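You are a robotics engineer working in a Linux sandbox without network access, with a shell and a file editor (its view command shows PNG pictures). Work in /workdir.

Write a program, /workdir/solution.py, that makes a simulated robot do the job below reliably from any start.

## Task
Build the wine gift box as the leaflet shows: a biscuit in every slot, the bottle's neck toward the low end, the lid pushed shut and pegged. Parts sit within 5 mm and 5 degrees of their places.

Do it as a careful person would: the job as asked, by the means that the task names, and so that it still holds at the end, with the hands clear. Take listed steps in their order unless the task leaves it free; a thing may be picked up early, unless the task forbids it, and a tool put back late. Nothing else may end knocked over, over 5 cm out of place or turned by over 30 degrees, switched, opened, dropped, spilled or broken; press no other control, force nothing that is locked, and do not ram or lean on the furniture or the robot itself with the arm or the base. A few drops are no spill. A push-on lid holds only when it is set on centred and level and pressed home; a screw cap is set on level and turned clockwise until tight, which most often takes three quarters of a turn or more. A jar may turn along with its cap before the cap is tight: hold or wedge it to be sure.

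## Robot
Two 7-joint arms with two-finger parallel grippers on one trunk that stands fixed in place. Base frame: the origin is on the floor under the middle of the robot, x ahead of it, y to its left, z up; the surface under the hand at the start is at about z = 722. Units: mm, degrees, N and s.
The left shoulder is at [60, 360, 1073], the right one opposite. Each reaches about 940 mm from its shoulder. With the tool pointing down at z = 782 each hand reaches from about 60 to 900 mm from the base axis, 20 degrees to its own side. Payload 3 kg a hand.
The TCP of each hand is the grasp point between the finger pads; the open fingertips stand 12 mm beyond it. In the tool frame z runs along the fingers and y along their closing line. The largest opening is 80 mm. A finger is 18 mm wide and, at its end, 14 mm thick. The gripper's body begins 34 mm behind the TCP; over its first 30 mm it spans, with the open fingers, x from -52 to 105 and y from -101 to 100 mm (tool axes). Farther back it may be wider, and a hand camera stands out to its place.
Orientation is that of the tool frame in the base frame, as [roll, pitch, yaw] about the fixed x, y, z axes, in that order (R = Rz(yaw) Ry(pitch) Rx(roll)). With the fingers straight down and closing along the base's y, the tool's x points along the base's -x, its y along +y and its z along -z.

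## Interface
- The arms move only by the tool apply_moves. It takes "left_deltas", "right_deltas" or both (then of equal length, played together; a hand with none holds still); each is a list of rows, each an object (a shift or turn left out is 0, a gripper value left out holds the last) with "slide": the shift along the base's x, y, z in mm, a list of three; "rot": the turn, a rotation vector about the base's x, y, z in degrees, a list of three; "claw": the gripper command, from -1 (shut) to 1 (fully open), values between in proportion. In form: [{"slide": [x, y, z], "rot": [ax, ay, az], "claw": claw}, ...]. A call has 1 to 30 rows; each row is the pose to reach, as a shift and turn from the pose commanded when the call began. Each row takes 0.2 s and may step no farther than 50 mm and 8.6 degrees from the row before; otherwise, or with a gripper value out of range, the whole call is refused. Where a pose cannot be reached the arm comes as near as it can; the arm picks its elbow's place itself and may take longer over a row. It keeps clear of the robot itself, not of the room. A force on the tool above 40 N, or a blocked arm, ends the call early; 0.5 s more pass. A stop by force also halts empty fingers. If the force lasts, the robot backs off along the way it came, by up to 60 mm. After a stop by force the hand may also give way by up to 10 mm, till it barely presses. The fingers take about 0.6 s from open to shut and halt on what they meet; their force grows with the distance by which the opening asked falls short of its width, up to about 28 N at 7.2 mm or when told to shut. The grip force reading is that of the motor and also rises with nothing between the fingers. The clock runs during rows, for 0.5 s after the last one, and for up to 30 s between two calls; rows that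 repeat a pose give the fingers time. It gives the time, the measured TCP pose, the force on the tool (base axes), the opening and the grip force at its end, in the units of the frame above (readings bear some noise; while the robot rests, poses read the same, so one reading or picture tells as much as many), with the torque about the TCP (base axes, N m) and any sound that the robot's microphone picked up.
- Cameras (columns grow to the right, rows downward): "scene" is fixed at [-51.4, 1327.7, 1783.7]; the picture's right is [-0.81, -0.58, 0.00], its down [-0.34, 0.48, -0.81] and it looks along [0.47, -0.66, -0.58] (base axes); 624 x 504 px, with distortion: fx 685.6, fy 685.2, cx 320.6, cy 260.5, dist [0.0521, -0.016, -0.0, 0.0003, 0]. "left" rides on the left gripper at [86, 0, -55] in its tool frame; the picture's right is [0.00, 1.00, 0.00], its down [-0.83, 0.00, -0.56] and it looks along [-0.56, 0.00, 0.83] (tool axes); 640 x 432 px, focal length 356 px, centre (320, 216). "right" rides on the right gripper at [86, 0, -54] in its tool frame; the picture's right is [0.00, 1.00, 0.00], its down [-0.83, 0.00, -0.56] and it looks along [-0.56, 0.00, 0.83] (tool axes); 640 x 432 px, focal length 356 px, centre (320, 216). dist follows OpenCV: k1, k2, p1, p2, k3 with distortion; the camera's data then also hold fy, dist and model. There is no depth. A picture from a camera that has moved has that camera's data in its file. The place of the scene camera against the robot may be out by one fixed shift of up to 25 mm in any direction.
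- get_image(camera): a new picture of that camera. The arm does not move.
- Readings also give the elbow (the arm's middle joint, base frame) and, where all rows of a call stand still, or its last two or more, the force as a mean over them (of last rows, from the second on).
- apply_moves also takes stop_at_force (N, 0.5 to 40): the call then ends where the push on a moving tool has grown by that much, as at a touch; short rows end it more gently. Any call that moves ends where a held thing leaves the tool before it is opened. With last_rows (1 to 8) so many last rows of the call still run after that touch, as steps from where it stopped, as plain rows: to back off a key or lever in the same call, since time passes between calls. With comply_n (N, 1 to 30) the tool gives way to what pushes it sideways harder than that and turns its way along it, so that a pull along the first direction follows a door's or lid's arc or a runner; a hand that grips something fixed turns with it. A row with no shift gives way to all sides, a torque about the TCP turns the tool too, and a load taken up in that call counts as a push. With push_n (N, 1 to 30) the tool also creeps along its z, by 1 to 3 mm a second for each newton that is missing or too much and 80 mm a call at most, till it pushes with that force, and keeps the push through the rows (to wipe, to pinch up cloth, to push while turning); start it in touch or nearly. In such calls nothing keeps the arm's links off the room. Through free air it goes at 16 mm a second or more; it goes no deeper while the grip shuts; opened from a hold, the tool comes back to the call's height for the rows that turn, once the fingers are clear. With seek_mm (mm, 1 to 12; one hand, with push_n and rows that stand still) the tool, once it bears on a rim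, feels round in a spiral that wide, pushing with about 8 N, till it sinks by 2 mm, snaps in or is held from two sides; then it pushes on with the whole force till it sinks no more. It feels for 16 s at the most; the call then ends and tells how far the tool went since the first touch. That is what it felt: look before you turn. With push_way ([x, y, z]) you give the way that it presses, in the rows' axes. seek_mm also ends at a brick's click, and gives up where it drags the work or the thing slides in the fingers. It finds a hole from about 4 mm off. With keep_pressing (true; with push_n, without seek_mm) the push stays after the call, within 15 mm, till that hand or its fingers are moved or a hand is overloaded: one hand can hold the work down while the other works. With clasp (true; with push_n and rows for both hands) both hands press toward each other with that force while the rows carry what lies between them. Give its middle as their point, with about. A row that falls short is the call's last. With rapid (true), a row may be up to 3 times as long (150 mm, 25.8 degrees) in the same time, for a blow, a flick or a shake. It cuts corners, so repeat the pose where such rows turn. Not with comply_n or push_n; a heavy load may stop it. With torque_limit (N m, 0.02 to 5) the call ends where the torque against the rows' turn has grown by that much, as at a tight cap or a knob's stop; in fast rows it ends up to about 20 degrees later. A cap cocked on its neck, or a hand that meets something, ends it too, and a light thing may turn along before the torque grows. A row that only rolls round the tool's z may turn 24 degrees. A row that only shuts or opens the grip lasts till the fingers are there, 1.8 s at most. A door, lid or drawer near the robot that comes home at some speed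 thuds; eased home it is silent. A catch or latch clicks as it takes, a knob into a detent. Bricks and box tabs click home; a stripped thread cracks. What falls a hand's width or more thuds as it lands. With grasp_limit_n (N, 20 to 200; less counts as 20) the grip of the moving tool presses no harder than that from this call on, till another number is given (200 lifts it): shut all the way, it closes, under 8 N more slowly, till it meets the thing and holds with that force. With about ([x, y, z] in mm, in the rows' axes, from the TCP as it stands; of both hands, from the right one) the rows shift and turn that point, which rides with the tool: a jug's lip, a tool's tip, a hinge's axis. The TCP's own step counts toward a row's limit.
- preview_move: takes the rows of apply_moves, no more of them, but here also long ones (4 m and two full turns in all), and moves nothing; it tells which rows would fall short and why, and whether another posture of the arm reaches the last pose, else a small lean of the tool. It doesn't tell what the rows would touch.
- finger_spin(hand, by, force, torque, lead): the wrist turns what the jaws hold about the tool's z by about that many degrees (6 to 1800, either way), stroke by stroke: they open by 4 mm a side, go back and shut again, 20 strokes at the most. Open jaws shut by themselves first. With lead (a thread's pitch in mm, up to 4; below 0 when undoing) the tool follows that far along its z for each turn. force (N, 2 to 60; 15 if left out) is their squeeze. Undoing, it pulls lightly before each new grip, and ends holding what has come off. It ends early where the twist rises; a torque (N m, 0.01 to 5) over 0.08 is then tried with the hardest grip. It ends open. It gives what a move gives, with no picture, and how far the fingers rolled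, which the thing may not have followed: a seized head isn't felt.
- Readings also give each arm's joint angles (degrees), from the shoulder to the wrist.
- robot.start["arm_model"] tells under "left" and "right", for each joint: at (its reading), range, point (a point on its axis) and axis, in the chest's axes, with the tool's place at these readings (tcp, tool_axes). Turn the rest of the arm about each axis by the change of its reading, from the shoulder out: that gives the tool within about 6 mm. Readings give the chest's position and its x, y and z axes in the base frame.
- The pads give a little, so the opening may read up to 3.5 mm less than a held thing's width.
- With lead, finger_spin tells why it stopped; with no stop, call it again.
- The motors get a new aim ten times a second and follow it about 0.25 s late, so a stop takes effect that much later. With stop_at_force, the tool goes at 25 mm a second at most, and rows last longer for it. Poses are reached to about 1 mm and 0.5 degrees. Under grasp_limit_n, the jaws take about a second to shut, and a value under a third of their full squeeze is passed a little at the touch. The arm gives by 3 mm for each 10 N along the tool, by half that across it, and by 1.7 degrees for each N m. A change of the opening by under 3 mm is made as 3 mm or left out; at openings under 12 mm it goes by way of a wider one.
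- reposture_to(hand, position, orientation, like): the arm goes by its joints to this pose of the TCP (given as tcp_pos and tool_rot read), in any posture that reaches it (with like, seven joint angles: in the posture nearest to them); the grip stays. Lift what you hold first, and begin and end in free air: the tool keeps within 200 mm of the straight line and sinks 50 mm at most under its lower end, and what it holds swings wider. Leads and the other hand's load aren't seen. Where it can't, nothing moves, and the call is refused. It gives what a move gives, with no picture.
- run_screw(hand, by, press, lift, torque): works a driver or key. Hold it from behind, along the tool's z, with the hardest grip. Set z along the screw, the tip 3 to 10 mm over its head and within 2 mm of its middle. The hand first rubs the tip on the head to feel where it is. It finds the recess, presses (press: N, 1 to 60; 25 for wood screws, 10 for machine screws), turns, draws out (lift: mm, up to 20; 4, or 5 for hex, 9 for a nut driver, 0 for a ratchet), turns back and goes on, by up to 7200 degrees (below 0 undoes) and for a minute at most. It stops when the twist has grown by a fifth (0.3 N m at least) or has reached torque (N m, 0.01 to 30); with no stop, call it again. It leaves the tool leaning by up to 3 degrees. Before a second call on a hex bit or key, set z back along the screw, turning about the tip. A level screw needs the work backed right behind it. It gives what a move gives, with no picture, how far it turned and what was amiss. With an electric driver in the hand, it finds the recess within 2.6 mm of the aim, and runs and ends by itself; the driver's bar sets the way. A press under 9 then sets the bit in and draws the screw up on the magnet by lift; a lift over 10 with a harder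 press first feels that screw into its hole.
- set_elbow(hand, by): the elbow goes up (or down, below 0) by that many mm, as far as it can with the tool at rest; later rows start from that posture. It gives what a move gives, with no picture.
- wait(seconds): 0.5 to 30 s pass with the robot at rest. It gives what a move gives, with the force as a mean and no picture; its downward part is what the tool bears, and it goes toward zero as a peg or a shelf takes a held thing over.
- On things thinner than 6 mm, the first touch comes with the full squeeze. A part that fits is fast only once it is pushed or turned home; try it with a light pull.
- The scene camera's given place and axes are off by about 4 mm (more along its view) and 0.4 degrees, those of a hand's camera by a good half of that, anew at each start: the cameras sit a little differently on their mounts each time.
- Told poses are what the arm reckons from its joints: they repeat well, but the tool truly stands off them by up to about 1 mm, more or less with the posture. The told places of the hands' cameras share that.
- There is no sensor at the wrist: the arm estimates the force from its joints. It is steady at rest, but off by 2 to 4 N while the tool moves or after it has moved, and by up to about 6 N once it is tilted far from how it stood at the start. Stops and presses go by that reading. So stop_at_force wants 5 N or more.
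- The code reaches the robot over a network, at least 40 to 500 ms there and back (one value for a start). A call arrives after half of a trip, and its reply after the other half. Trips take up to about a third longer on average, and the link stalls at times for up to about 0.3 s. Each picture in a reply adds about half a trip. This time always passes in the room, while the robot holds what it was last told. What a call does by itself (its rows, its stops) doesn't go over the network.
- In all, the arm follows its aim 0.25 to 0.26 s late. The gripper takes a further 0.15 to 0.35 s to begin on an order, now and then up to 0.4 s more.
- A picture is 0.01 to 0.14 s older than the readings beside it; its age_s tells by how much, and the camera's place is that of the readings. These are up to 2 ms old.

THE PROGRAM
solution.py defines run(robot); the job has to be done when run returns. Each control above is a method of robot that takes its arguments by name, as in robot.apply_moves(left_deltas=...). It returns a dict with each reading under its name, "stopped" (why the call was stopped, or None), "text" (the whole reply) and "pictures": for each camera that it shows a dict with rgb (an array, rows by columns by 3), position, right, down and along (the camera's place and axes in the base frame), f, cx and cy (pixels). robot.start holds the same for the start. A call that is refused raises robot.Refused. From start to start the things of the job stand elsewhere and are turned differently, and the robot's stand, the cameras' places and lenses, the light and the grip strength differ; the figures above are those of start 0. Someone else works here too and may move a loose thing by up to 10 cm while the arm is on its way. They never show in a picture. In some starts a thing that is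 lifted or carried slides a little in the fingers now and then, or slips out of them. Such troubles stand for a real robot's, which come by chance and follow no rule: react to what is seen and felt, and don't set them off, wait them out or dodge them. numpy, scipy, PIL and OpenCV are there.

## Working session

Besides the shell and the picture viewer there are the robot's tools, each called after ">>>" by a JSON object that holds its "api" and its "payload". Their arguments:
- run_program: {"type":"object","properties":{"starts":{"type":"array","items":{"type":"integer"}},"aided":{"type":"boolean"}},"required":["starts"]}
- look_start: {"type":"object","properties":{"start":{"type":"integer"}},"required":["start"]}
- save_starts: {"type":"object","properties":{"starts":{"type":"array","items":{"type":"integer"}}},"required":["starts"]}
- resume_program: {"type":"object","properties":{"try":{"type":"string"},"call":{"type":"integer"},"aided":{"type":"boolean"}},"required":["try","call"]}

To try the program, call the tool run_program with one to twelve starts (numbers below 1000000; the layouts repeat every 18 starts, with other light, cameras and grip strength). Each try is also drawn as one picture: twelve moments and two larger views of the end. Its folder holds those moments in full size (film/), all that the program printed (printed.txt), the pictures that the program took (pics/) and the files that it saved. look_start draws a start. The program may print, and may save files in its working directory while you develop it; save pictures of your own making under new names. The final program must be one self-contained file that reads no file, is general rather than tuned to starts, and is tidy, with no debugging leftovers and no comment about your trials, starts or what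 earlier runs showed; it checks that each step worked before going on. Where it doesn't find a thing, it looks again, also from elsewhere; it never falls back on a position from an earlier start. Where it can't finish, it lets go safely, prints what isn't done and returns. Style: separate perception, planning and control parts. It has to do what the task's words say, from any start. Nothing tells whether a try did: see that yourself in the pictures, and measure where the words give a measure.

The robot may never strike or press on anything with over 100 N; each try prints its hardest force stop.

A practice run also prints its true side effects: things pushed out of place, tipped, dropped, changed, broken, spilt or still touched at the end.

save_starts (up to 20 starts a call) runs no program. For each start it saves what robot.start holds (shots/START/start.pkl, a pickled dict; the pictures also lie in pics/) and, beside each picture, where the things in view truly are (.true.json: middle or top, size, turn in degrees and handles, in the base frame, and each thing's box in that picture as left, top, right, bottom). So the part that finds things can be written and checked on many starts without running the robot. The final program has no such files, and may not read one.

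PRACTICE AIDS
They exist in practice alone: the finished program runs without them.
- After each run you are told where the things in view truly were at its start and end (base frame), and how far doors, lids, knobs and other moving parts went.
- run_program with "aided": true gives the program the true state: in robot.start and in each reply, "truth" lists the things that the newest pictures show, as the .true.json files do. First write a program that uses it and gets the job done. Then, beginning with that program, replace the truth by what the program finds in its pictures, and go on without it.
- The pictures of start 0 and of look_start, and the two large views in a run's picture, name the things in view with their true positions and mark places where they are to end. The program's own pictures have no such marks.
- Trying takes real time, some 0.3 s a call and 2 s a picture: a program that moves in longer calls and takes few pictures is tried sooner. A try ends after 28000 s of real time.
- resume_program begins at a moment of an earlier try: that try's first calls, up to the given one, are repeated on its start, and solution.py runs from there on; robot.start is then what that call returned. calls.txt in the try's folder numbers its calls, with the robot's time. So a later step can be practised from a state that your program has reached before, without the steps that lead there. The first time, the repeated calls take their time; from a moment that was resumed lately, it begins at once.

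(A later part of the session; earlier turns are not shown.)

```bash
cd /workdir; cp old/final_048.py solution.py; cat src/a_geometry.py src/b_shapes.py
```

```text
"""Builds the wine gift box: bottom, biscuits, sides, ends, yokes, bottle, lid and peg."""
from contextlib import suppress
from copy import copy, deepcopy
from dataclasses import dataclass, replace
from functools import partial
from itertools import chain, compress, islice, product

import cv2
import numpy as np
from scipy.ndimage import (binary_opening, gaussian_filter, gaussian_filter1d, maximum_filter, maximum_filter1d,
                           uniform_filter1d)
from scipy.optimize import least_squares
from scipy.spatial.transform import Rotation

# ======================================================================================
# Geometry: poses are 4 x 4 matrices, in mm and degrees
# ======================================================================================

X, Y, Z = np.eye(3)
inv = np.linalg.inv
norm = np.linalg.norm


def pose(x=0.0, y=0.0, z=0.0, roll=0.0, pitch=0.0, yaw=0.0):
    frame = np.eye(4)
    frame[:3, :3] = Rotation.from_euler("xyz", [roll, pitch, yaw], degrees=True).as_matrix()
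    frame[:3, 3] = x, y, z
    return frame


def nudge(step):
    """The pose for a shift and a rotation vector."""
    frame = np.eye(4)
    frame[:3, :3] = Rotation.from_rotvec(np.array(step[3:], float), degrees=True).as_matrix()
    frame[:3, 3] = step[:3]
    return frame


def offset(origin, frame):
    """Shift and rotation vector that lead from one pose to another, in the first one's axes."""
    step = inv(origin) @ frame
    return np.r_[step[:3, 3], Rotation.from_matrix(step[:3, :3]).as_rotvec(degrees=True)]


def difference(start, goal):
    """Shift and rotation vector that lead from one pose to another, in the base's axes."""
    turn = Rotation.from_matrix(goal[:3, :3] @ start[:3, :3].T)
    return np.r_[goal[:3, 3] - start[:3, 3], turn.as_rotvec(degrees=True)]


def moved(frame, step):
    """A pose after a shift, and a turn if one is given, in the base's axes."""
    frame = frame.copy()
    frame[:3, 3] += step[:3]
    if len(step) > 3:
        frame[:3, :3] = nudge(step)[:3, :3] @ frame[:3, :3]
    return frame


def at_height(frame, z):
    return moved(frame, Z * (z - frame[2, 3]))


def place(frame, points):
    return np.asarray(points, float) @ frame[:3, :3].T + frame[:3, 3]


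def unit(vectors):
    return vectors / (norm(vectors, axis=-1, keepdims=True) + 1e-12)


def heading(frame):
    return float(np.degrees(np.arctan2(frame[1, 0], frame[0, 0])))


def levelled(frame):
    return pose(*frame[:3, 3], yaw=heading(frame))


def wrapped(angle):
    return (angle + 180.0) % 360.0 - 180.0


# ======================================================================================
# Perception: what the kit's parts look like
# ======================================================================================

BRIGHT, DARK, EITHER = 1, -1, 0


class Shape:
    """A part's visible edges, cut into short pieces, and the blocks that it fills.

    An edge row holds start, end, the normal of its face, the way into that face,
    and whether the face looks brighter or darker than what lies beside it.
    """

    def __init__(self, piece=9.0):
        self.piece = piece
        self.edges = np.zeros((0, 13))
        self.blocks = []
        self.rods = []

    def block(self, x, y, z):
        self.blocks.append((np.eye(4), *np.array([sorted(x), sorted(y), sorted(z)], float).T))

    def rod(self, start, end, radius, tone=EITHER):
        self.rods.append((np.array(start, float), np.array(end, float), radius, tone))

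    def pieces(self, start, end, normal, inward, tone):
        count = max(1, round(norm(np.subtract(end, start)) / self.piece))
        cuts = np.linspace(start, end, count + 1)
        return np.c_[cuts[:-1], cuts[1:], np.tile(np.r_[normal, inward, tone], (count, 1))]

    def line(self, start, end, normal, inward, tone):
        self.edges = np.r_[self.edges, self.pieces(start, end, normal, inward, tone)]

    def face(self, corners, normal, tone=EITHER):
        """The rim of a flat face."""
        corners = np.array(corners, float)
        following = np.roll(corners, -1, axis=0)
        sense = np.sign(np.cross(corners, following).sum(0) @ normal)
        for start, end in zip(corners, following):
            self.line(start, end, normal, sense * unit(np.cross(normal, end - start)), tone)

    def top(self, x, y, z, tone):
        self.face([(x[0], y[0], z), (x[1], y[0], z), (x[1], y[1], z), (x[0], y[1], z)], Z, tone)

    def disc(self, x, y, z, radius, tone):
        angles = np.radians(np.arange(0, 360, 30))
        self.face([(x + radius * np.cos(a), y + radius * np.sin(a), z) for a in angles], Z, tone)

    def hoop(self, x, radius, inward, tone):
        """The upper part of a ring round the x axis."""
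        ring = np.array([(0, np.sin(a), np.cos(a)) for a in np.radians(np.arange(-60, 61, 15 if radius > 10 else 30))])
        for start, end in zip(ring, ring[1:]):
            self.line(x * X + radius * start, x * X + radius * end, unit(start + end), inward, tone)

    def broad_faces(self, half_profile, half_thickness):
        """Both faces of an upright plate whose profile is mirrored in x."""
        profile = [*half_profile, *((-x, z) for x, z in reversed(half_profile) if x)]
        for way in (-1, 1):
            self.face([(x, way * half_thickness, z) for x, z in profile], way * Y)

    def narrow_faces(self, x, y, z):
        """The upright edges of a plate's two narrow faces."""
        for way in (-1, 1):
            for edge, inward in ((y[0], Y), (y[1], -Y)):
                self.line((way * x, edge, z[0]), (way * x, edge, z[1]), way * X, inward, EITHER)

    def lengthwise(self):
        """The shape with only those edges that stay where they are when it slides along x."""
        shape = copy(self)
        shape.edges = self.edges[norm(self.edges[:, 4:6] - self.edges[:, 1:3], axis=1) < 0.01]
        return shape

    def turned(self, frame):
        """The shape after quarter turns and a shift."""
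        shape = Shape()
        shape.edges = Group([(self, frame)], np.eye(4)).edges_from(Z)
        for _, low, high in self.blocks:
            shape.block(*place(frame, [low, high]).T)
        return shape

    def edges_from(self, eye):
        """All edges, with the outlines that the round parts have from this point."""
        edges = [self.edges]
        for start, end, radius, tone in self.rods:
            axis = unit(end - start)
            toward = eye - start - axis * ((eye - start) @ axis)
            cosine = min(radius / (norm(toward) + 1e-9), 1.0)
            for way in (-1, 1):
                out = cosine * unit(toward) + way * np.sqrt(1 - cosine ** 2) * np.cross(axis, unit(toward))
                edges.append(self.pieces(start + radius * out, end + radius * out, unit(toward), -out, tone))
        return np.concatenate(edges)

    def hull(self, spacing=8.0):
        """Points all over the blocks' surfaces."""
        points = []
        for _, low, high in self.blocks:
            axes = [np.linspace(a, b, int(np.ceil((b - a) / spacing)) + 1) for a, b in zip(low, high)]
            grid = np.stack(np.meshgrid(*axes), -1).reshape(-1, 3)
            points.append(grid[((grid == low) | (grid == high)).any(1)])
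        return np.concatenate(points)

    @property
    def foot(self):
        """How high its frame is over what it stands on."""
        return -min(low[2] for _, low, _ in self.blocks)


class Group:
    """Several posed shapes taken as one, in the frame of a given origin."""

    def __init__(self, bodies, origin):
        self.members = [(shape, inv(origin) @ frame) for shape, frame in bodies]
        self.blocks = [(frame @ own, low, high) for shape, frame in self.members for own, low, high in shape.blocks]

    def edges_from(self, eye):
        rows = []
        for shape, frame in self.members:
            edges, turn = shape.edges_from(place(inv(frame), eye)), frame[:3, :3].T
            rows.append(np.c_[place(frame, edges[:, :3]), place(frame, edges[:, 3:6]),
                              edges[:, 6:9] @ turn, edges[:, 9:12] @ turn, edges[:, 12]])
        return np.concatenate(rows)


def span(half, middle=0.0):
    return middle - half, middle + half


# The box's frame lies in the middle of the bottom's top face, with x toward the low end.
BOARD_THICKNESS, BOTTOM_THICKNESS, RACK_HEIGHT, HOLDER_HEIGHT = 12.0, 18.0, 16.0, 10.0
HALF_LENGTH, HALF_WIDTH, LID_HALF_LENGTH, BOARD_HALF_WIDTH = 143.0, 61.0, 135.0, 160.0
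SIDE_Y, SIDE_SLOT_X, END_X, YOKE_X = 53.5, 85.0, 135.5, 72.0
RIM_Z, EAR_Z, GROOVE_Z, BISCUIT_Z, SLOT_DEPTH = 90.0, 14.7, (74.8, 82.0), 10.5, 12.5
PIN_LENGTH, PEG_HEAD, PEG_LENGTH, PEG_HOLE = 15.0, 24.0, 33.0, (-50.0, -100.0)


def board_shape():
    shape = Shape(piece=16.0)
    shape.top(span(BOARD_HALF_WIDTH), span(400), 0, DARK)
    shape.block(span(BOARD_HALF_WIDTH), span(400), (-BOARD_THICKNESS, 0))
    shape.top(span(38, -50), span(130, 5), RACK_HEIGHT, DARK)
    shape.disc(*PEG_HOLE, RACK_HEIGHT, 3.5, DARK)
    shape.block(span(38, -50), span(130, 5), (0, RACK_HEIGHT))
    for x, y in chain(product((-60, 60), (182.7, 207.5, 237.5, 262.3)),
                      product((-104.5, -45.5, 45.5, 104.5), (295.5, 320.5, 355.5, 374.5))):
        shape.block(span(8, x), span(4, y), (0, HOLDER_HEIGHT))
    return shape


def bottom_shape():
    shape = Shape()
    shape.top(span(143), span(61), 0, BRIGHT)
    shape.block(span(143), span(61), (-BOTTOM_THICKNESS, 0))
    shape.narrow_faces(143, span(61), (-BOTTOM_THICKNESS, 0))
    for way in (-1, 1):
        shape.line((way * 143, -61, -BOTTOM_THICKNESS), (way * 143, 61, -BOTTOM_THICKNESS), way * X, Z, EITHER)
        shape.top(span(2.25, way * END_X), span(31.5), 0, DARK)
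        for y in (-SIDE_Y, SIDE_Y):
            shape.top(span(31.5, way * SIDE_SLOT_X), span(2.25, y), 0, DARK)
    return shape


def biscuit_rim(along):
    return np.sqrt(39.84 ** 2 - along ** 2) - 28.34


def biscuit_shape():
    shape = Shape()
    xs = np.linspace(-24, 24, 9)
    rim = np.c_[xs, np.zeros(9), biscuit_rim(xs)]
    for start, end in zip(rim, rim[1:]):
        normal = unit(np.cross(end - start, Y))
        for way in (-1, 1):
            shape.line(start + 2 * way * Y, end + 2 * way * Y, normal, -way * Y, EITHER)
            shape.line(2 * way * Y - start, 2 * way * Y - end, way * Y, normal, EITHER)
    for length, height in ((24, 3.4), (14, 8.9), (4, 11.3)):
        shape.block(span(length), span(2), span(height))
    return shape


def fallen_biscuit_shape():
    """It lies flat, with its length along y."""
    shape = Shape()
    rim = [(way * biscuit_rim(y), way * y, 2) for way in (-1, 1) for y in np.arange(-28, 28, 5.6)]
    shape.face(rim, Z)
    shape.block(span(8), span(18), span(2))
    return shape


def side_shape():
    """The trim is on the -y face."""
    shape = Shape()
    grooves = [(x + dx, y, RIM_Z) for x in (YOKE_X, -YOKE_X) for dx, y in ((5, 7.5), (5, 3.5), (-5, 3.5), (-5, 7.5))]
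    shape.face([(-143, -7.5, RIM_Z), (143, -7.5, RIM_Z), (143, 7.5, RIM_Z), *grooves, (-143, 7.5, RIM_Z)], Z, BRIGHT)
    for way in (-1, 1):
        shape.line((way * 143, 7.5, 0), (way * 143, 7.5, GROOVE_Z[0]), Y, -way * X, EITHER)
        shape.line((way * 143, -7.5, 0), (way * 143, -7.5, RIM_Z), way * X, Y, BRIGHT)
        shape.line((way * 143, 7.5, 0), (way * 143, 7.5, GROOVE_Z[0]), unit(way * X - Y), -Y, EITHER)
        shape.line((way * 143, -10, 0), (way * 143, -10, RIM_Z), unit(-way * X - Y / 4), -way * X, DARK)
        for y, facing in ((-10, way), (-7.5, -way)):
            shape.line((way * 131, y, 0), (way * 131, y, 78), unit(facing * X - Y / 4), way * X, DARK)
        for edge in (-1, 1):
            x = way * YOKE_X + 4.9 * edge
            shape.line((x, 7.5, 18), (x, 7.5, 72), Y, edge * X, EITHER)
    shape.line((-131, -10, 78), (131, -10, 78), -Y, Z, DARK)
    shape.line((-125, -7.5, 0), (125, -7.5, 0), -Y, Z, EITHER)
    shape.line((-143, 7.5, 0), (143, 7.5, 0), Y, Z, EITHER)
    shape.line((-143, 7.5, GROOVE_Z[1]), (143, 7.5, GROOVE_Z[1]), Y, Z, BRIGHT)
    shape.block(span(143), (-7.5, 3.5), (0, RIM_Z))
    shape.block(span(143), (-10, -7.5), (78, RIM_Z))
    for x in ((-143, -77), (-67, 67), (77, 143)):
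        shape.block(x, (3.5, 7.5), (0, RIM_Z))
    return shape


def end_shape(height, holed):
    shape = Shape(piece=7.0)
    shape.top(span(45.5), span(7.5), height, BRIGHT)
    shape.broad_faces([(45.5, 0), (45.5, height)], 7.5)
    shape.narrow_faces(45.5, span(7.5), (0, height))
    shape.block(span(45.5), span(7.5), (0, height))
    if holed:
        shape.disc(0, 0, height, 3.75, DARK)
    return shape


def yoke_shape(height, horn, radius, floor):
    shape = Shape(piece=6.0)
    cradle = [(radius * np.sin(a), floor + radius * (1 - np.cos(a))) for a in np.radians([75, 60, 45, 30, 15, 0])]
    shape.broad_faces([(0, 0), (45.2, 0), (45.2, EAR_Z), (49.2, EAR_Z), (49.2, height), (horn, height), *cradle], 4.5)
    shape.narrow_faces(49.2, span(4.4), (EAR_Z + 2, height))
    for way in (-1, 1):
        shape.top((way * horn, way * 49.2), span(4.4), height, EITHER)
        shape.block((way * horn, way * 49.2), span(4.4), (EAR_Z, height))
    shape.block(span(45.2), span(4.4), (0, floor))
    return shape


def bottle_shape():
    """The neck points along x."""
    shape = Shape(piece=12.0)
    shape.rod((-115, 0, 0), (22, 0, 0), 28.5)
    shape.rod((64, 0, 0), (118, 0, 0), 13.2)
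    shape.hoop(-82, 28.5, X, BRIGHT)
    shape.hoop(-11, 28.5, -X, BRIGHT)
    shape.hoop(82, 13.2, X, EITHER)
    for width, height in ((20, 20), (27, 8), (8, 27)):
        shape.block((-120, 30), span(width), span(height))
    shape.block((30, 120), span(9), span(9))
    return shape


def lid_shape():
    shape = Shape(piece=10.0)
    shape.line((135, -49.5, 6), (135, 49.5, 6), Z, -X, EITHER)
    shape.line((-135, -49.5, 6), (-135, 49.5, 6), Z, X, BRIGHT)
    for way in (-1, 1):
        shape.line((-135, way * 49.5, 6), (135, way * 49.5, 6), Z, -way * Y, BRIGHT)
    shape.disc(127.5, 0, 6, 4, DARK)
    shape.top(span(34, 45), span(8), 22, DARK)
    shape.block(span(135), span(49.5), (0, 6))
    shape.block(span(35, 45), span(9), (6, 22))
    return shape


def peg_shape():
    shape = Shape(piece=4.0)
    shape.rod((0, 0, PIN_LENGTH + 1), (0, 0, PEG_LENGTH - 3), 7.9)
    shape.rod((0, 0, 2), (0, 0, PIN_LENGTH - 1), 2.75)
    shape.disc(0, 0, PEG_LENGTH, 6.2, EITHER)
    shape.block(span(5.5), span(5.5), (PIN_LENGTH, PEG_LENGTH))
    shape.block(span(1.9), span(1.9), (0, PIN_LENGTH))
    return shape


def fallen_peg_shape():
    """It lies on its head, with the pin along x."""
    shape = Shape(piece=4.0)
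    shape.rod((-6, 0, 0), (8, 0, 0), 7.9)
    shape.rod((11, 0, 0), (23, 0, 0), 2.75)
    shape.hoop(-9, 6.2, X, EITHER)
    shape.hoop(9, 7.9, -X, EITHER)
    shape.block(span(7), span(4), span(7.9))
    return shape


def hand_shape(gap, margin=0.0):
    """Fingers, body, camera and wrist in the tool's frame."""
    shape = Shape()
    for way in (-1, 1):
        for z, thickness in (((-9, 12 + margin), 14.5), ((-17, -9), 21), ((-34, -17), 26.5)):
            shape.block(span(9 + margin), (way * (gap / 2 - margin / 2), way * (gap / 2 + thickness + margin)), z)
    shape.block(span(23), span(101), (-70, -32))
    shape.block(span(32), span(101), (-115, -70))
    shape.block((-53, -23), span(18), (-85, -32))
    shape.block((55, 106), span(19), (-100, -32))
    shape.block(span(60), span(60), (-270, -115))
    return shape


def pad_shape(y):
    """The line where a finger's dark pad meets its pale body, in the tool's frame."""
    shape = Shape(piece=3.0)
    shape.line((8, y, 10.5), (8, y, -1.5), X, -np.sign(y) * Y, DARK)
    return shape


BOARD, BOTTOM, BISCUIT, SIDE = board_shape(), bottom_shape(), biscuit_shape(), side_shape()
TALL_END, LOW_END = end_shape(RIM_Z, False), end_shape(74, True)
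BODY_YOKE, NECK_YOKE = yoke_shape(39.5, 31.7, 30, 11.6), yoke_shape(54.5, 17.8, 15.3, 27.5)
BOTTLE, LID, PEG = bottle_shape(), lid_shape(), peg_shape()
FALLEN_BISCUIT, FALLEN_PEG = fallen_biscuit_shape(), fallen_peg_shape()
```

```bash
cd /workdir; cat src/c_vision.py
```

```text
# ======================================================================================
# Perception: fitting shapes to pictures
# ======================================================================================

PROFILE_STEP = 0.5


def camera_pose(picture):
    frame = np.eye(4)
    axes = np.array([picture["right"], picture["down"], picture["along"]], float).T
    frame[:3, :3] = Rotation.from_matrix(axes).as_matrix()
    frame[:3, 3] = picture["position"]
    return frame


class View:
    """A hand camera's picture, with the tool's pose, the camera's mount on it and the hands that block the sight."""

    def __init__(self, picture, tool, mount, hands):
        self.rgb = np.asarray(picture["rgb"], np.float32)
        self.focal = np.array([picture["f"], picture.get("fy", picture["f"])])
        self.centre = np.array([picture["cx"], picture["cy"]]) - 0.5
        self.lens = np.asarray(picture.get("dist", np.zeros(5)), float)
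        self.tool, self.mount, self.hands = tool, mount, hands

    @property
    def camera(self):
        return self.tool @ self.mount

    def project(self, points):
        local = place(inv(self.camera), points)
        flat = local[..., :2] / np.maximum(local[..., 2:], 1.0)
        square = np.minimum((flat ** 2).sum(-1, keepdims=True), 2.0)
        return flat * (1 + self.lens[0] * square + self.lens[1] * square ** 2) * self.focal + self.centre

    def ray(self, pixel):
        flat = (np.asarray(pixel, float) - self.centre) / self.focal
        square = flat @ flat
        flat = flat / (1 + self.lens[0] * square + self.lens[1] * square ** 2)
        return unit(self.camera[:3, :3] @ np.r_[flat, 1.0])

    def shows(self, points, border=3):
        pixels = self.project(points)
        ahead = place(inv(self.camera), points)[..., 2] > 15
        return ahead & ((pixels > border) & (pixels < np.array(self.rgb.shape[1::-1]) - border)).all(-1)

    def colours(self, pixels):
        grid = pixels.reshape(-1, pixels.shape[-2], 2).astype(np.float32)
        values = cv2.remap(self.rgb, grid, None, cv2.INTER_LINEAR, borderMode=cv2.BORDER_REPLICATE)
        return values.reshape(*pixels.shape[:-1], 3)

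    def tinted(self):
        """The view with a picture of how brown things are, whatever light or shade they are in."""
        view = copy(self)
        red, _, blue = np.moveaxis(cv2.GaussianBlur(self.rgb, (0, 0), 0.7) + 12, -1, 0)
        view.rgb = np.dstack([100 * red / blue] * 3)
        return view

    def ruddy(self):
        """The view with a picture in which only walnut and red things show."""
        view = copy(self)
        red, green, _ = np.moveaxis(cv2.GaussianBlur(self.rgb, (0, 0), 0.7), -1, 0)
        view.rgb = np.dstack([np.clip(60000 * (red - green) / (green + 6) / (green + 40) - 130, 0, 150) + 60] * 3)
        return view

    def hidden(self, points, bodies):
        """Which points lie behind a hand or one of these (shape, pose) bodies."""
        covered = np.zeros(len(points), bool)
        for shape, frame in [*bodies, *self.hands]:
            for own, low, high in shape.blocks:
                back = inv(frame @ own)
                eye = place(back, self.camera[:3, 3])
                sight = place(back, points) - eye + 1e-9
                near, far = (low + 0.3 - eye) / sight, (high - 0.3 - eye) / sight
                enters, leaves = np.minimum(near, far).max(1), np.maximum(near, far).min(1)
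                covered |= (enters < leaves) & (enters < 1) & (enters > 0)
        return covered


class Probe:
    """How sharply a picture changes across each visible edge piece of a posed shape."""

    def __init__(self, view, shape, frame, others, spread):
        eye = place(inv(frame), view.camera[:3, 3])
        edges = shape.edges_from(eye)
        ends = place(frame, edges[:, :6].reshape(-1, 3))
        seen = view.shows(ends) & ~view.hidden(ends, [*others, (shape, frame)])
        facing = (unit(eye - edges[:, :3]) * edges[:, 6:9]).sum(1) > 0.2
        long_enough = norm(np.diff(view.project(ends).reshape(-1, 2, 2), axis=1)[:, 0], axis=1) > 2
        edges = edges[seen.reshape(-1, 2).all(1) & facing & long_enough]
        self.view, self.count = view, len(edges)
        if not self.count:
            return
        self.points = (edges[:, :3] + edges[:, 3:6]) / 2
        self.pixels = view.project(place(frame, self.points))
        dots = view.project(place(frame, np.linspace(edges[:, :3], edges[:, 3:6], 11, axis=1)[:, 1:-1]))
        normals = unit(dots[:, -1] - dots[:, 0]) @ np.array([[0, 1], [-1, 0]])
        inward = view.project(place(frame, self.points + 0.2 * edges[:, 9:12])) - self.pixels
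        self.normals = normals * np.sign((normals * inward).sum(1))[:, None]
        self.rates = np.stack([self.shift(frame @ nudge(0.01 * step)) / 0.01 for step in np.eye(6)], 1)
        self.reach = int(min(np.max(np.abs(self.rates) @ spread) + 5, 70))
        self.steps = np.arange(-self.reach, self.reach + 0.1, PROFILE_STEP)
        across = self.steps[None, None, :, None] * self.normals[:, None, None]
        colours = view.colours(dots[:, :, None] + across).mean(1)
        slope = gaussian_filter1d(colours, 1.4, axis=1, order=1, mode="nearest") / PROFILE_STEP
        tone, grey = edges[:, 12:], slope.mean(2)
        change = np.hypot(grey, 1.5 * norm(slope - grey[..., None], axis=2))
        self.slope = np.where(tone == EITHER, change, np.maximum(tone * grey, 0))
        contrast = self.slope / (uniform_filter1d(colours.mean(2), 13, axis=1) + 25)
        self.strength = contrast ** 2 / (contrast ** 2 + 0.035 ** 2)

    def shift(self, frame):
        """How far each piece moves across itself in the picture when the shape takes this pose."""
        return ((self.view.project(place(frame, self.points)) - self.pixels) * self.normals).sum(1)

    def peaks(self):
        inner = self.slope[:, 1:-1]
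        tops = (inner >= self.slope[:, :-2]) & (inner > self.slope[:, 2:])
        return np.pad(tops, ((0, 0), (1, 1))) * self.strength

    def scores(self, steps, cell):
        """The edge strength that the shape gathers after each of these small steps."""
        peaks = self.peaks()
        widths = np.round(norm(self.rates * cell, axis=1) / 2 / PROFILE_STEP).astype(int)
        total = np.zeros(len(steps), np.float32)
        for row, rate, width in zip(peaks, self.rates, widths):
            row = gaussian_filter1d(maximum_filter1d(row, 2 * width + 3), 1.0)
            total += np.interp(steps @ rate, self.steps, row, left=0, right=0)
        return total

    def nearest(self, window):
        """For each piece the place of the best edge within the window, and that edge's strength."""
        worth = self.peaks() * np.exp(-0.5 * (self.steps / (0.7 * window)) ** 2) * (np.abs(self.steps) <= window)
        rows, best = np.arange(self.count), np.clip(worth.argmax(1), 1, len(self.steps) - 2)
        before, top, after = (self.slope[rows, best + k] for k in (-1, 0, 1))
        fraction = np.clip(0.5 * (before - after) / np.minimum(before - 2 * top + after, -1e-6), -1, 1)
        return self.steps[best] + fraction * PROFILE_STEP, self.strength[rows, best] * (worth.max(1) > 0)


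@dataclass
class Fit:
    frame: np.ndarray
    visible: int = 0
    matched: float = 0.0
    marks: tuple = ()

    @property
    def support(self):
        """The share of the visible edge pieces that the picture bears out."""
        return self.matched / max(self.visible, 1)

    def good(self, support=0.5, pieces=8):
        return bool(self.support >= support and self.matched >= pieces)


def merit(fit):
    return fit.matched * fit.support


def probes_of(views, shape, frame, others, spread):
    probes = [Probe(view, shape, frame, others, spread) for view in views]
    return [probe for probe in probes if probe.count]


def best_step(probes, spread, cells=40000):
    """Searches the poses within the spread, first coarsely and then finely, for the best edge score."""
    rates = np.percentile(np.abs(np.concatenate([probe.rates for probe in probes])), 90, axis=0)
    best, extent = np.zeros(6), np.array(spread, float)
    for _ in range(2):
        grain = 0.7
        while np.prod(2 * np.round(extent * rates / grain) + 1) > cells:
            grain *= 1.15
        halves = np.round(extent * rates / grain).astype(int)
        cell = np.where(halves > 0, extent / np.maximum(halves, 1), 0)
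        axes = [middle + size * np.arange(-half, half + 1) for middle, size, half in zip(best, cell, halves)]
        steps = np.stack(np.meshgrid(*axes, indexing="ij"), -1).reshape(-1, 6)
        score = sum(probe.scores(steps, cell) for probe in probes)
        score = score - 0.02 * score.max() * ((steps / (spread + 1e-6)) ** 2).sum(1)
        best = steps[score.argmax()]
        if grain < 1:
            break
        extent = np.minimum(extent, 2 * grain / (rates + 1e-6))
    return best


def fit_shape(views, shape, guess, spread, others=(), pivot=np.eye(4)):
    """Finds a shape's pose near a guess; spread bounds the shift and turn about the pivot, in its axes."""
    spread = np.array(spread, float)
    shape = Group([(shape, np.eye(4))], pivot)
    guess = guess @ pivot
    probes = probes_of(views, shape, guess, others, spread)
    if not probes:
        return Fit(guess @ inv(pivot))
    frame = guess @ nudge(best_step(probes, spread))
    prior = np.diag(1 / (0.5 * spread + 1e-4) ** 2)
    for window in (3.0, 2.0, 1.5, 1.5):
        probes = probes_of(views, shape, frame, others, np.zeros(6))
        if not probes:
            return Fit(guess @ inv(pivot))
        found = [probe.nearest(window) for probe in probes]
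        misses, strengths = (np.concatenate(part) for part in zip(*found))
        rates = np.concatenate([probe.rates for probe in probes])
        step = np.zeros(6)
        for _ in range(6):
            left = misses - rates @ step
            weights = strengths / (1 + (left / (0.3 * window)) ** 2) ** 2 / 0.6 ** 2
            information = rates.T @ (weights[:, None] * rates) + prior
            step = np.linalg.solve(information, rates.T @ (weights * misses) - prior @ offset(guess, frame))
        frame = frame @ nudge(step)
    marks = [(probe.view, place(pivot, probe.points), probe.pixels + miss[:, None] * probe.normals,
              probe.normals, strength) for probe, (miss, strength) in zip(probes, found)]
    matched = (np.minimum(2 * strengths, 1) * (np.abs(left) < 1.0)).sum()
    return Fit(frame @ inv(pivot), len(misses), matched, marks)


def calibrate(mount, fits):
    """The camera's mount, and the pose of a level thing, that best explain its edges as seen from many sides."""
    frame = levelled(fits[0].frame)

    def unpack(values):
        return mount @ nudge(values[:6]), frame @ pose(*values[6:9], yaw=values[9])

    def misses(values):
        trial, thing = unpack(values)
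        errors = [values[:3] / 10, values[3:6] / 2]
        for view, points, pixels, normals, strengths in (mark for fit in fits for mark in fit.marks):
            view.mount = trial
            errors.append(((view.project(place(thing, points)) - pixels) * normals).sum(1) * strengths)
        return np.concatenate(errors)

    return unpack(least_squares(misses, np.zeros(10), loss="soft_l1", f_scale=0.5).x)


def centred_on_fingers(view, gap):
    """The camera's mount, shifted sideways so that the fingers are where the picture shows them."""
    view = copy(view)
    view.hands = []
    fits = [fit_shape([view], pad_shape(way * (gap / 2 + 9.8)), view.tool, (0, 4, 0, 0, 0, 0)) for way in (-1, 1)]
    shift = np.mean([offset(view.tool, fit.frame)[1] for fit in fits])
    log("   fingers", np.array([(offset(view.tool, fit.frame)[1], fit.matched) for fit in fits]).ravel())  #D
    return pose(y=-shift) @ view.mount if all(fit.good(0.7, 3) for fit in fits) else view.mount


# ======================================================================================
# Perception: searching far and wide
# ======================================================================================

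DIRECTIONS = 16


def edge_maps(view, xs, ys, z):
    """For each direction, how clearly a picture brightens that way on a level plane."""
    fine = [np.linspace(axis[0], axis[-1], 2 * len(axis) - 1) for axis in (xs, ys)]
    points = np.stack([*np.meshgrid(*fine, indexing="ij"), np.full((len(fine[0]), len(fine[1])), z)], -1)
    shade = gaussian_filter(np.log(view.colours(view.project(points)).mean(-1) + 25), 0.8)
    along_x, along_y = np.gradient(shade)
    square = along_x ** 2 + along_y ** 2
    strength = view.shows(points, 8) * square / (square + 0.04 ** 2)
    angle = np.degrees(np.arctan2(along_y, along_x))
    layers = (strength * (np.abs(wrapped(angle - 360 * k / DIRECTIONS)) < 20) for k in range(DIRECTIONS))
    return np.array([cv2.dilate(layer.astype(np.float32), np.ones((3, 3)))[::2, ::2] for layer in layers])


def edge_ways(edges, sight):
    """The direction that leads across each edge into its face, as seen along the sight on a level plane."""
    along, inward = (vectors[:, :2] - np.outer(vectors[:, 2], sight[:2] / sight[2])
                     for vectors in (edges[:, 3:6] - edges[:, :3], edges[:, 9:12]))
    across = along @ np.array([[0, 1], [-1, 0]])
    across *= np.where((across * inward).sum(1) < 0, -1, 1)[:, None]
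    return np.round(np.arctan2(across[:, 1], across[:, 0]) * DIRECTIONS / (2 * np.pi)).astype(int)


def candidates(views, shape, middle, radius, cell, count, tops_only=False):
    """The level poses round a point and as high as it, at any heading, where the shape's flatter edges fit best."""
    edges = shape.edges_from(1000 * Z)
    edges = edges[edges[:, 8] > 0.75 if tops_only else np.abs(unit(edges[:, 3:6] - edges[:, :3])[:, 2]) < 0.65]
    edges = edges[::len(edges) // 110 + 1]
    levels = 2 * np.round((edges[:, 2] + edges[:, 5]) / 4)
    extent = norm(edges[:, :2] + edges[:, 3:5], axis=1).max() / 2
    inner, border = int(radius / cell), int(extent / cell) + 2
    xs, ys = (centre + cell * np.arange(-inner - border, inner + border + 1) for centre in middle[:2])
    maps = [{level: edge_maps(view, xs, ys, middle[2] + level) for level in set(levels)} for view in views]
    size, found = 2 * inner + 1, []
    for yaw in np.arange(0, 360, min(6.0, np.degrees(1.3 * cell / extent))):
        turned = place(pose(yaw=yaw), edges[:, :12].reshape(-1, 3)).reshape(-1, 12)
        cells = border + np.round((turned[:, :2] + turned[:, 3:5]) / 2 / cell).astype(int)
        score = np.zeros((size, size), np.float32)
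        for view, layers in zip(views, maps):
            sight = unit(middle - view.camera[:3, 3])
            pieces = zip(cells, edge_ways(turned, sight), levels, edges[:, 12])
            for (i, j), way, level, tone in compress(pieces, turned[:, 6:9] @ sight < -0.2):
                bright, dark = (layers[level][(way + turn) % DIRECTIONS, i:i + size, j:j + size]
                                for turn in (0, DIRECTIONS // 2))
                score += bright if tone == BRIGHT else dark if tone == DARK else np.maximum(bright, dark)
        tops = np.argwhere((score == maximum_filter(score, 9)) & (score > 0.6 * score.max()))
        found += sorted((score[i, j], xs[border + i], ys[border + j], yaw) for i, j in tops)[-20:]
    chosen = []
    for _, x, y, yaw in sorted(found, reverse=True):
        if len(chosen) < count and all(np.hypot(x - u, y - v) > 3 * cell or abs(wrapped(yaw - w)) > 15
                                       for u, v, w in chosen):
            chosen.append((x, y, yaw))
    return [pose(x, y, middle[2], yaw=yaw) for x, y, yaw in chosen]


def best_fit(views, shape, guesses, spread, others=(), pivot=np.eye(4)):
    fits = [fit_shape(views, shape, guess, spread, others, pivot) for guess in guesses]
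    return max(fits, key=merit, default=Fit(np.eye(4)))


def track(views, shape, guess, spread, wider, wide_spread, others=(), pivot=np.eye(4)):
    """Fits a shape close to the guess, unless a search round the wider guesses explains the pictures clearly better."""
    close = fit_shape(views, shape, guess, spread, others, pivot)
    if close.good(0.8):
        return close
    wide = best_fit(views, shape, wider, wide_spread, others, pivot)
    return wide if merit(wide) > 1.25 * merit(close) + 2 and wide.support > close.support + 0.1 else close


def patches(view, mask, z, areas, longest):
    """The pose at this height, along its length, of each patch of a mask that has a fitting size, and its pixels."""
    count, labels = cv2.connectedComponents(mask.astype(np.uint8))
    eye = view.camera[:3, 3]
    for patch in (labels == label for label in range(1, count)):
        pixels = np.argwhere(patch)[:, ::-1]
        middle = pixels.mean(0)
        rays = np.array([view.ray(middle + step) for step in (0, np.linalg.svd(pixels - middle, False)[2][0])])
        spot, ahead = eye + rays * (z - eye[2]) / np.minimum(rays[:, 2:], -1e-3)
        scale = norm(spot - eye) * (rays[0] @ view.camera[:3, 2]) ** 1.5 / view.focal[0]
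        if areas[0] < len(pixels) * scale ** 2 < areas[1] and np.ptp(pixels, axis=0).max() * scale < longest:
            if norm(spot - eye) < 600:
                yield pose(*spot, yaw=np.degrees(np.arctan2(*(ahead - spot)[1::-1]))), patch


def brown_spots(view, heights, known):
    """The poses at these heights of the picture's brown spots of about a biscuit's size, but for the known biscuits."""
    tint = view.tinted().rgb[..., 0].copy()
    for frame in known:
        if view.shows(frame[:3, 3], -40):
            outline = cv2.convexHull(view.project(place(frame, BISCUIT.edges[:, :3])).astype(np.int32))
            cv2.fillConvexPoly(tint, outline, 0)
            cv2.polylines(tint, [outline], True, 0, 3)
    masks = (binary_opening(tint > level, np.ones((3, 3))) for level in (145, 162, 180))
    return [spot for mask in masks for z in heights for spot, _ in patches(view, mask, z, (150, 1300), 75)]


def red_spots(view, z):
    """The points at this height behind the picture's orange-red spots of about the peg's size."""
    red, green, blue = np.moveaxis(cv2.GaussianBlur(view.rgb, (0, 0), 1.0) + 4, -1, 0)
    mask = (red > 1.45 * green) & (red > green + 25) & (red - green > 0.74 * (red - blue))
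    return [spot[:3, 3] for spot, patch in patches(view, mask, z, (80, 800), 60)
            if np.median((red / green)[patch]) < 3.3]


def biscuit_fits(views, middle, surfaces, known, others):
    """The best fits of a standing and of a lying biscuit to the brown spots round a point."""
    def spots(shape, yaw):
        heights = np.add(surfaces, shape.foot)
        return [spot @ pose(yaw=yaw) for view in views for spot in brown_spots(view, heights, known)
                if norm(spot[:2, 3] - middle[:2]) < 130]

    both = [*views, *(view.tinted() for view in views)]
    return (best_fit(both, BISCUIT, spots(BISCUIT, 0), (8, 6, 7, 3, 2, 12), others),
            best_fit(both, FALLEN_BISCUIT, spots(FALLEN_BISCUIT, 90), (5, 5, 3, 3, 3, 12), others))


def peg_fits(views, middle, surfaces, others):
    """The best fits of a standing and of a lying peg to the red spots round a point."""
    def heads(height):
        return [spot for z in surfaces for view in views for spot in red_spots(view, z + height)
                if norm(spot[:2] - middle[:2]) < 60]

    standing = [pose(*(spot - PEG_HEAD * Z)) for spot in heads(PEG_HEAD)]
    lying = [pose(*spot, yaw=yaw) for spot in heads(FALLEN_PEG.foot) for yaw in range(0, 360, 30)]
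    return (best_fit(views, PEG, standing, (5, 5, 4, 0, 0, 0), others),
            best_fit(views, FALLEN_PEG, lying, (5, 5, 2, 0, 0, 18), others))
```

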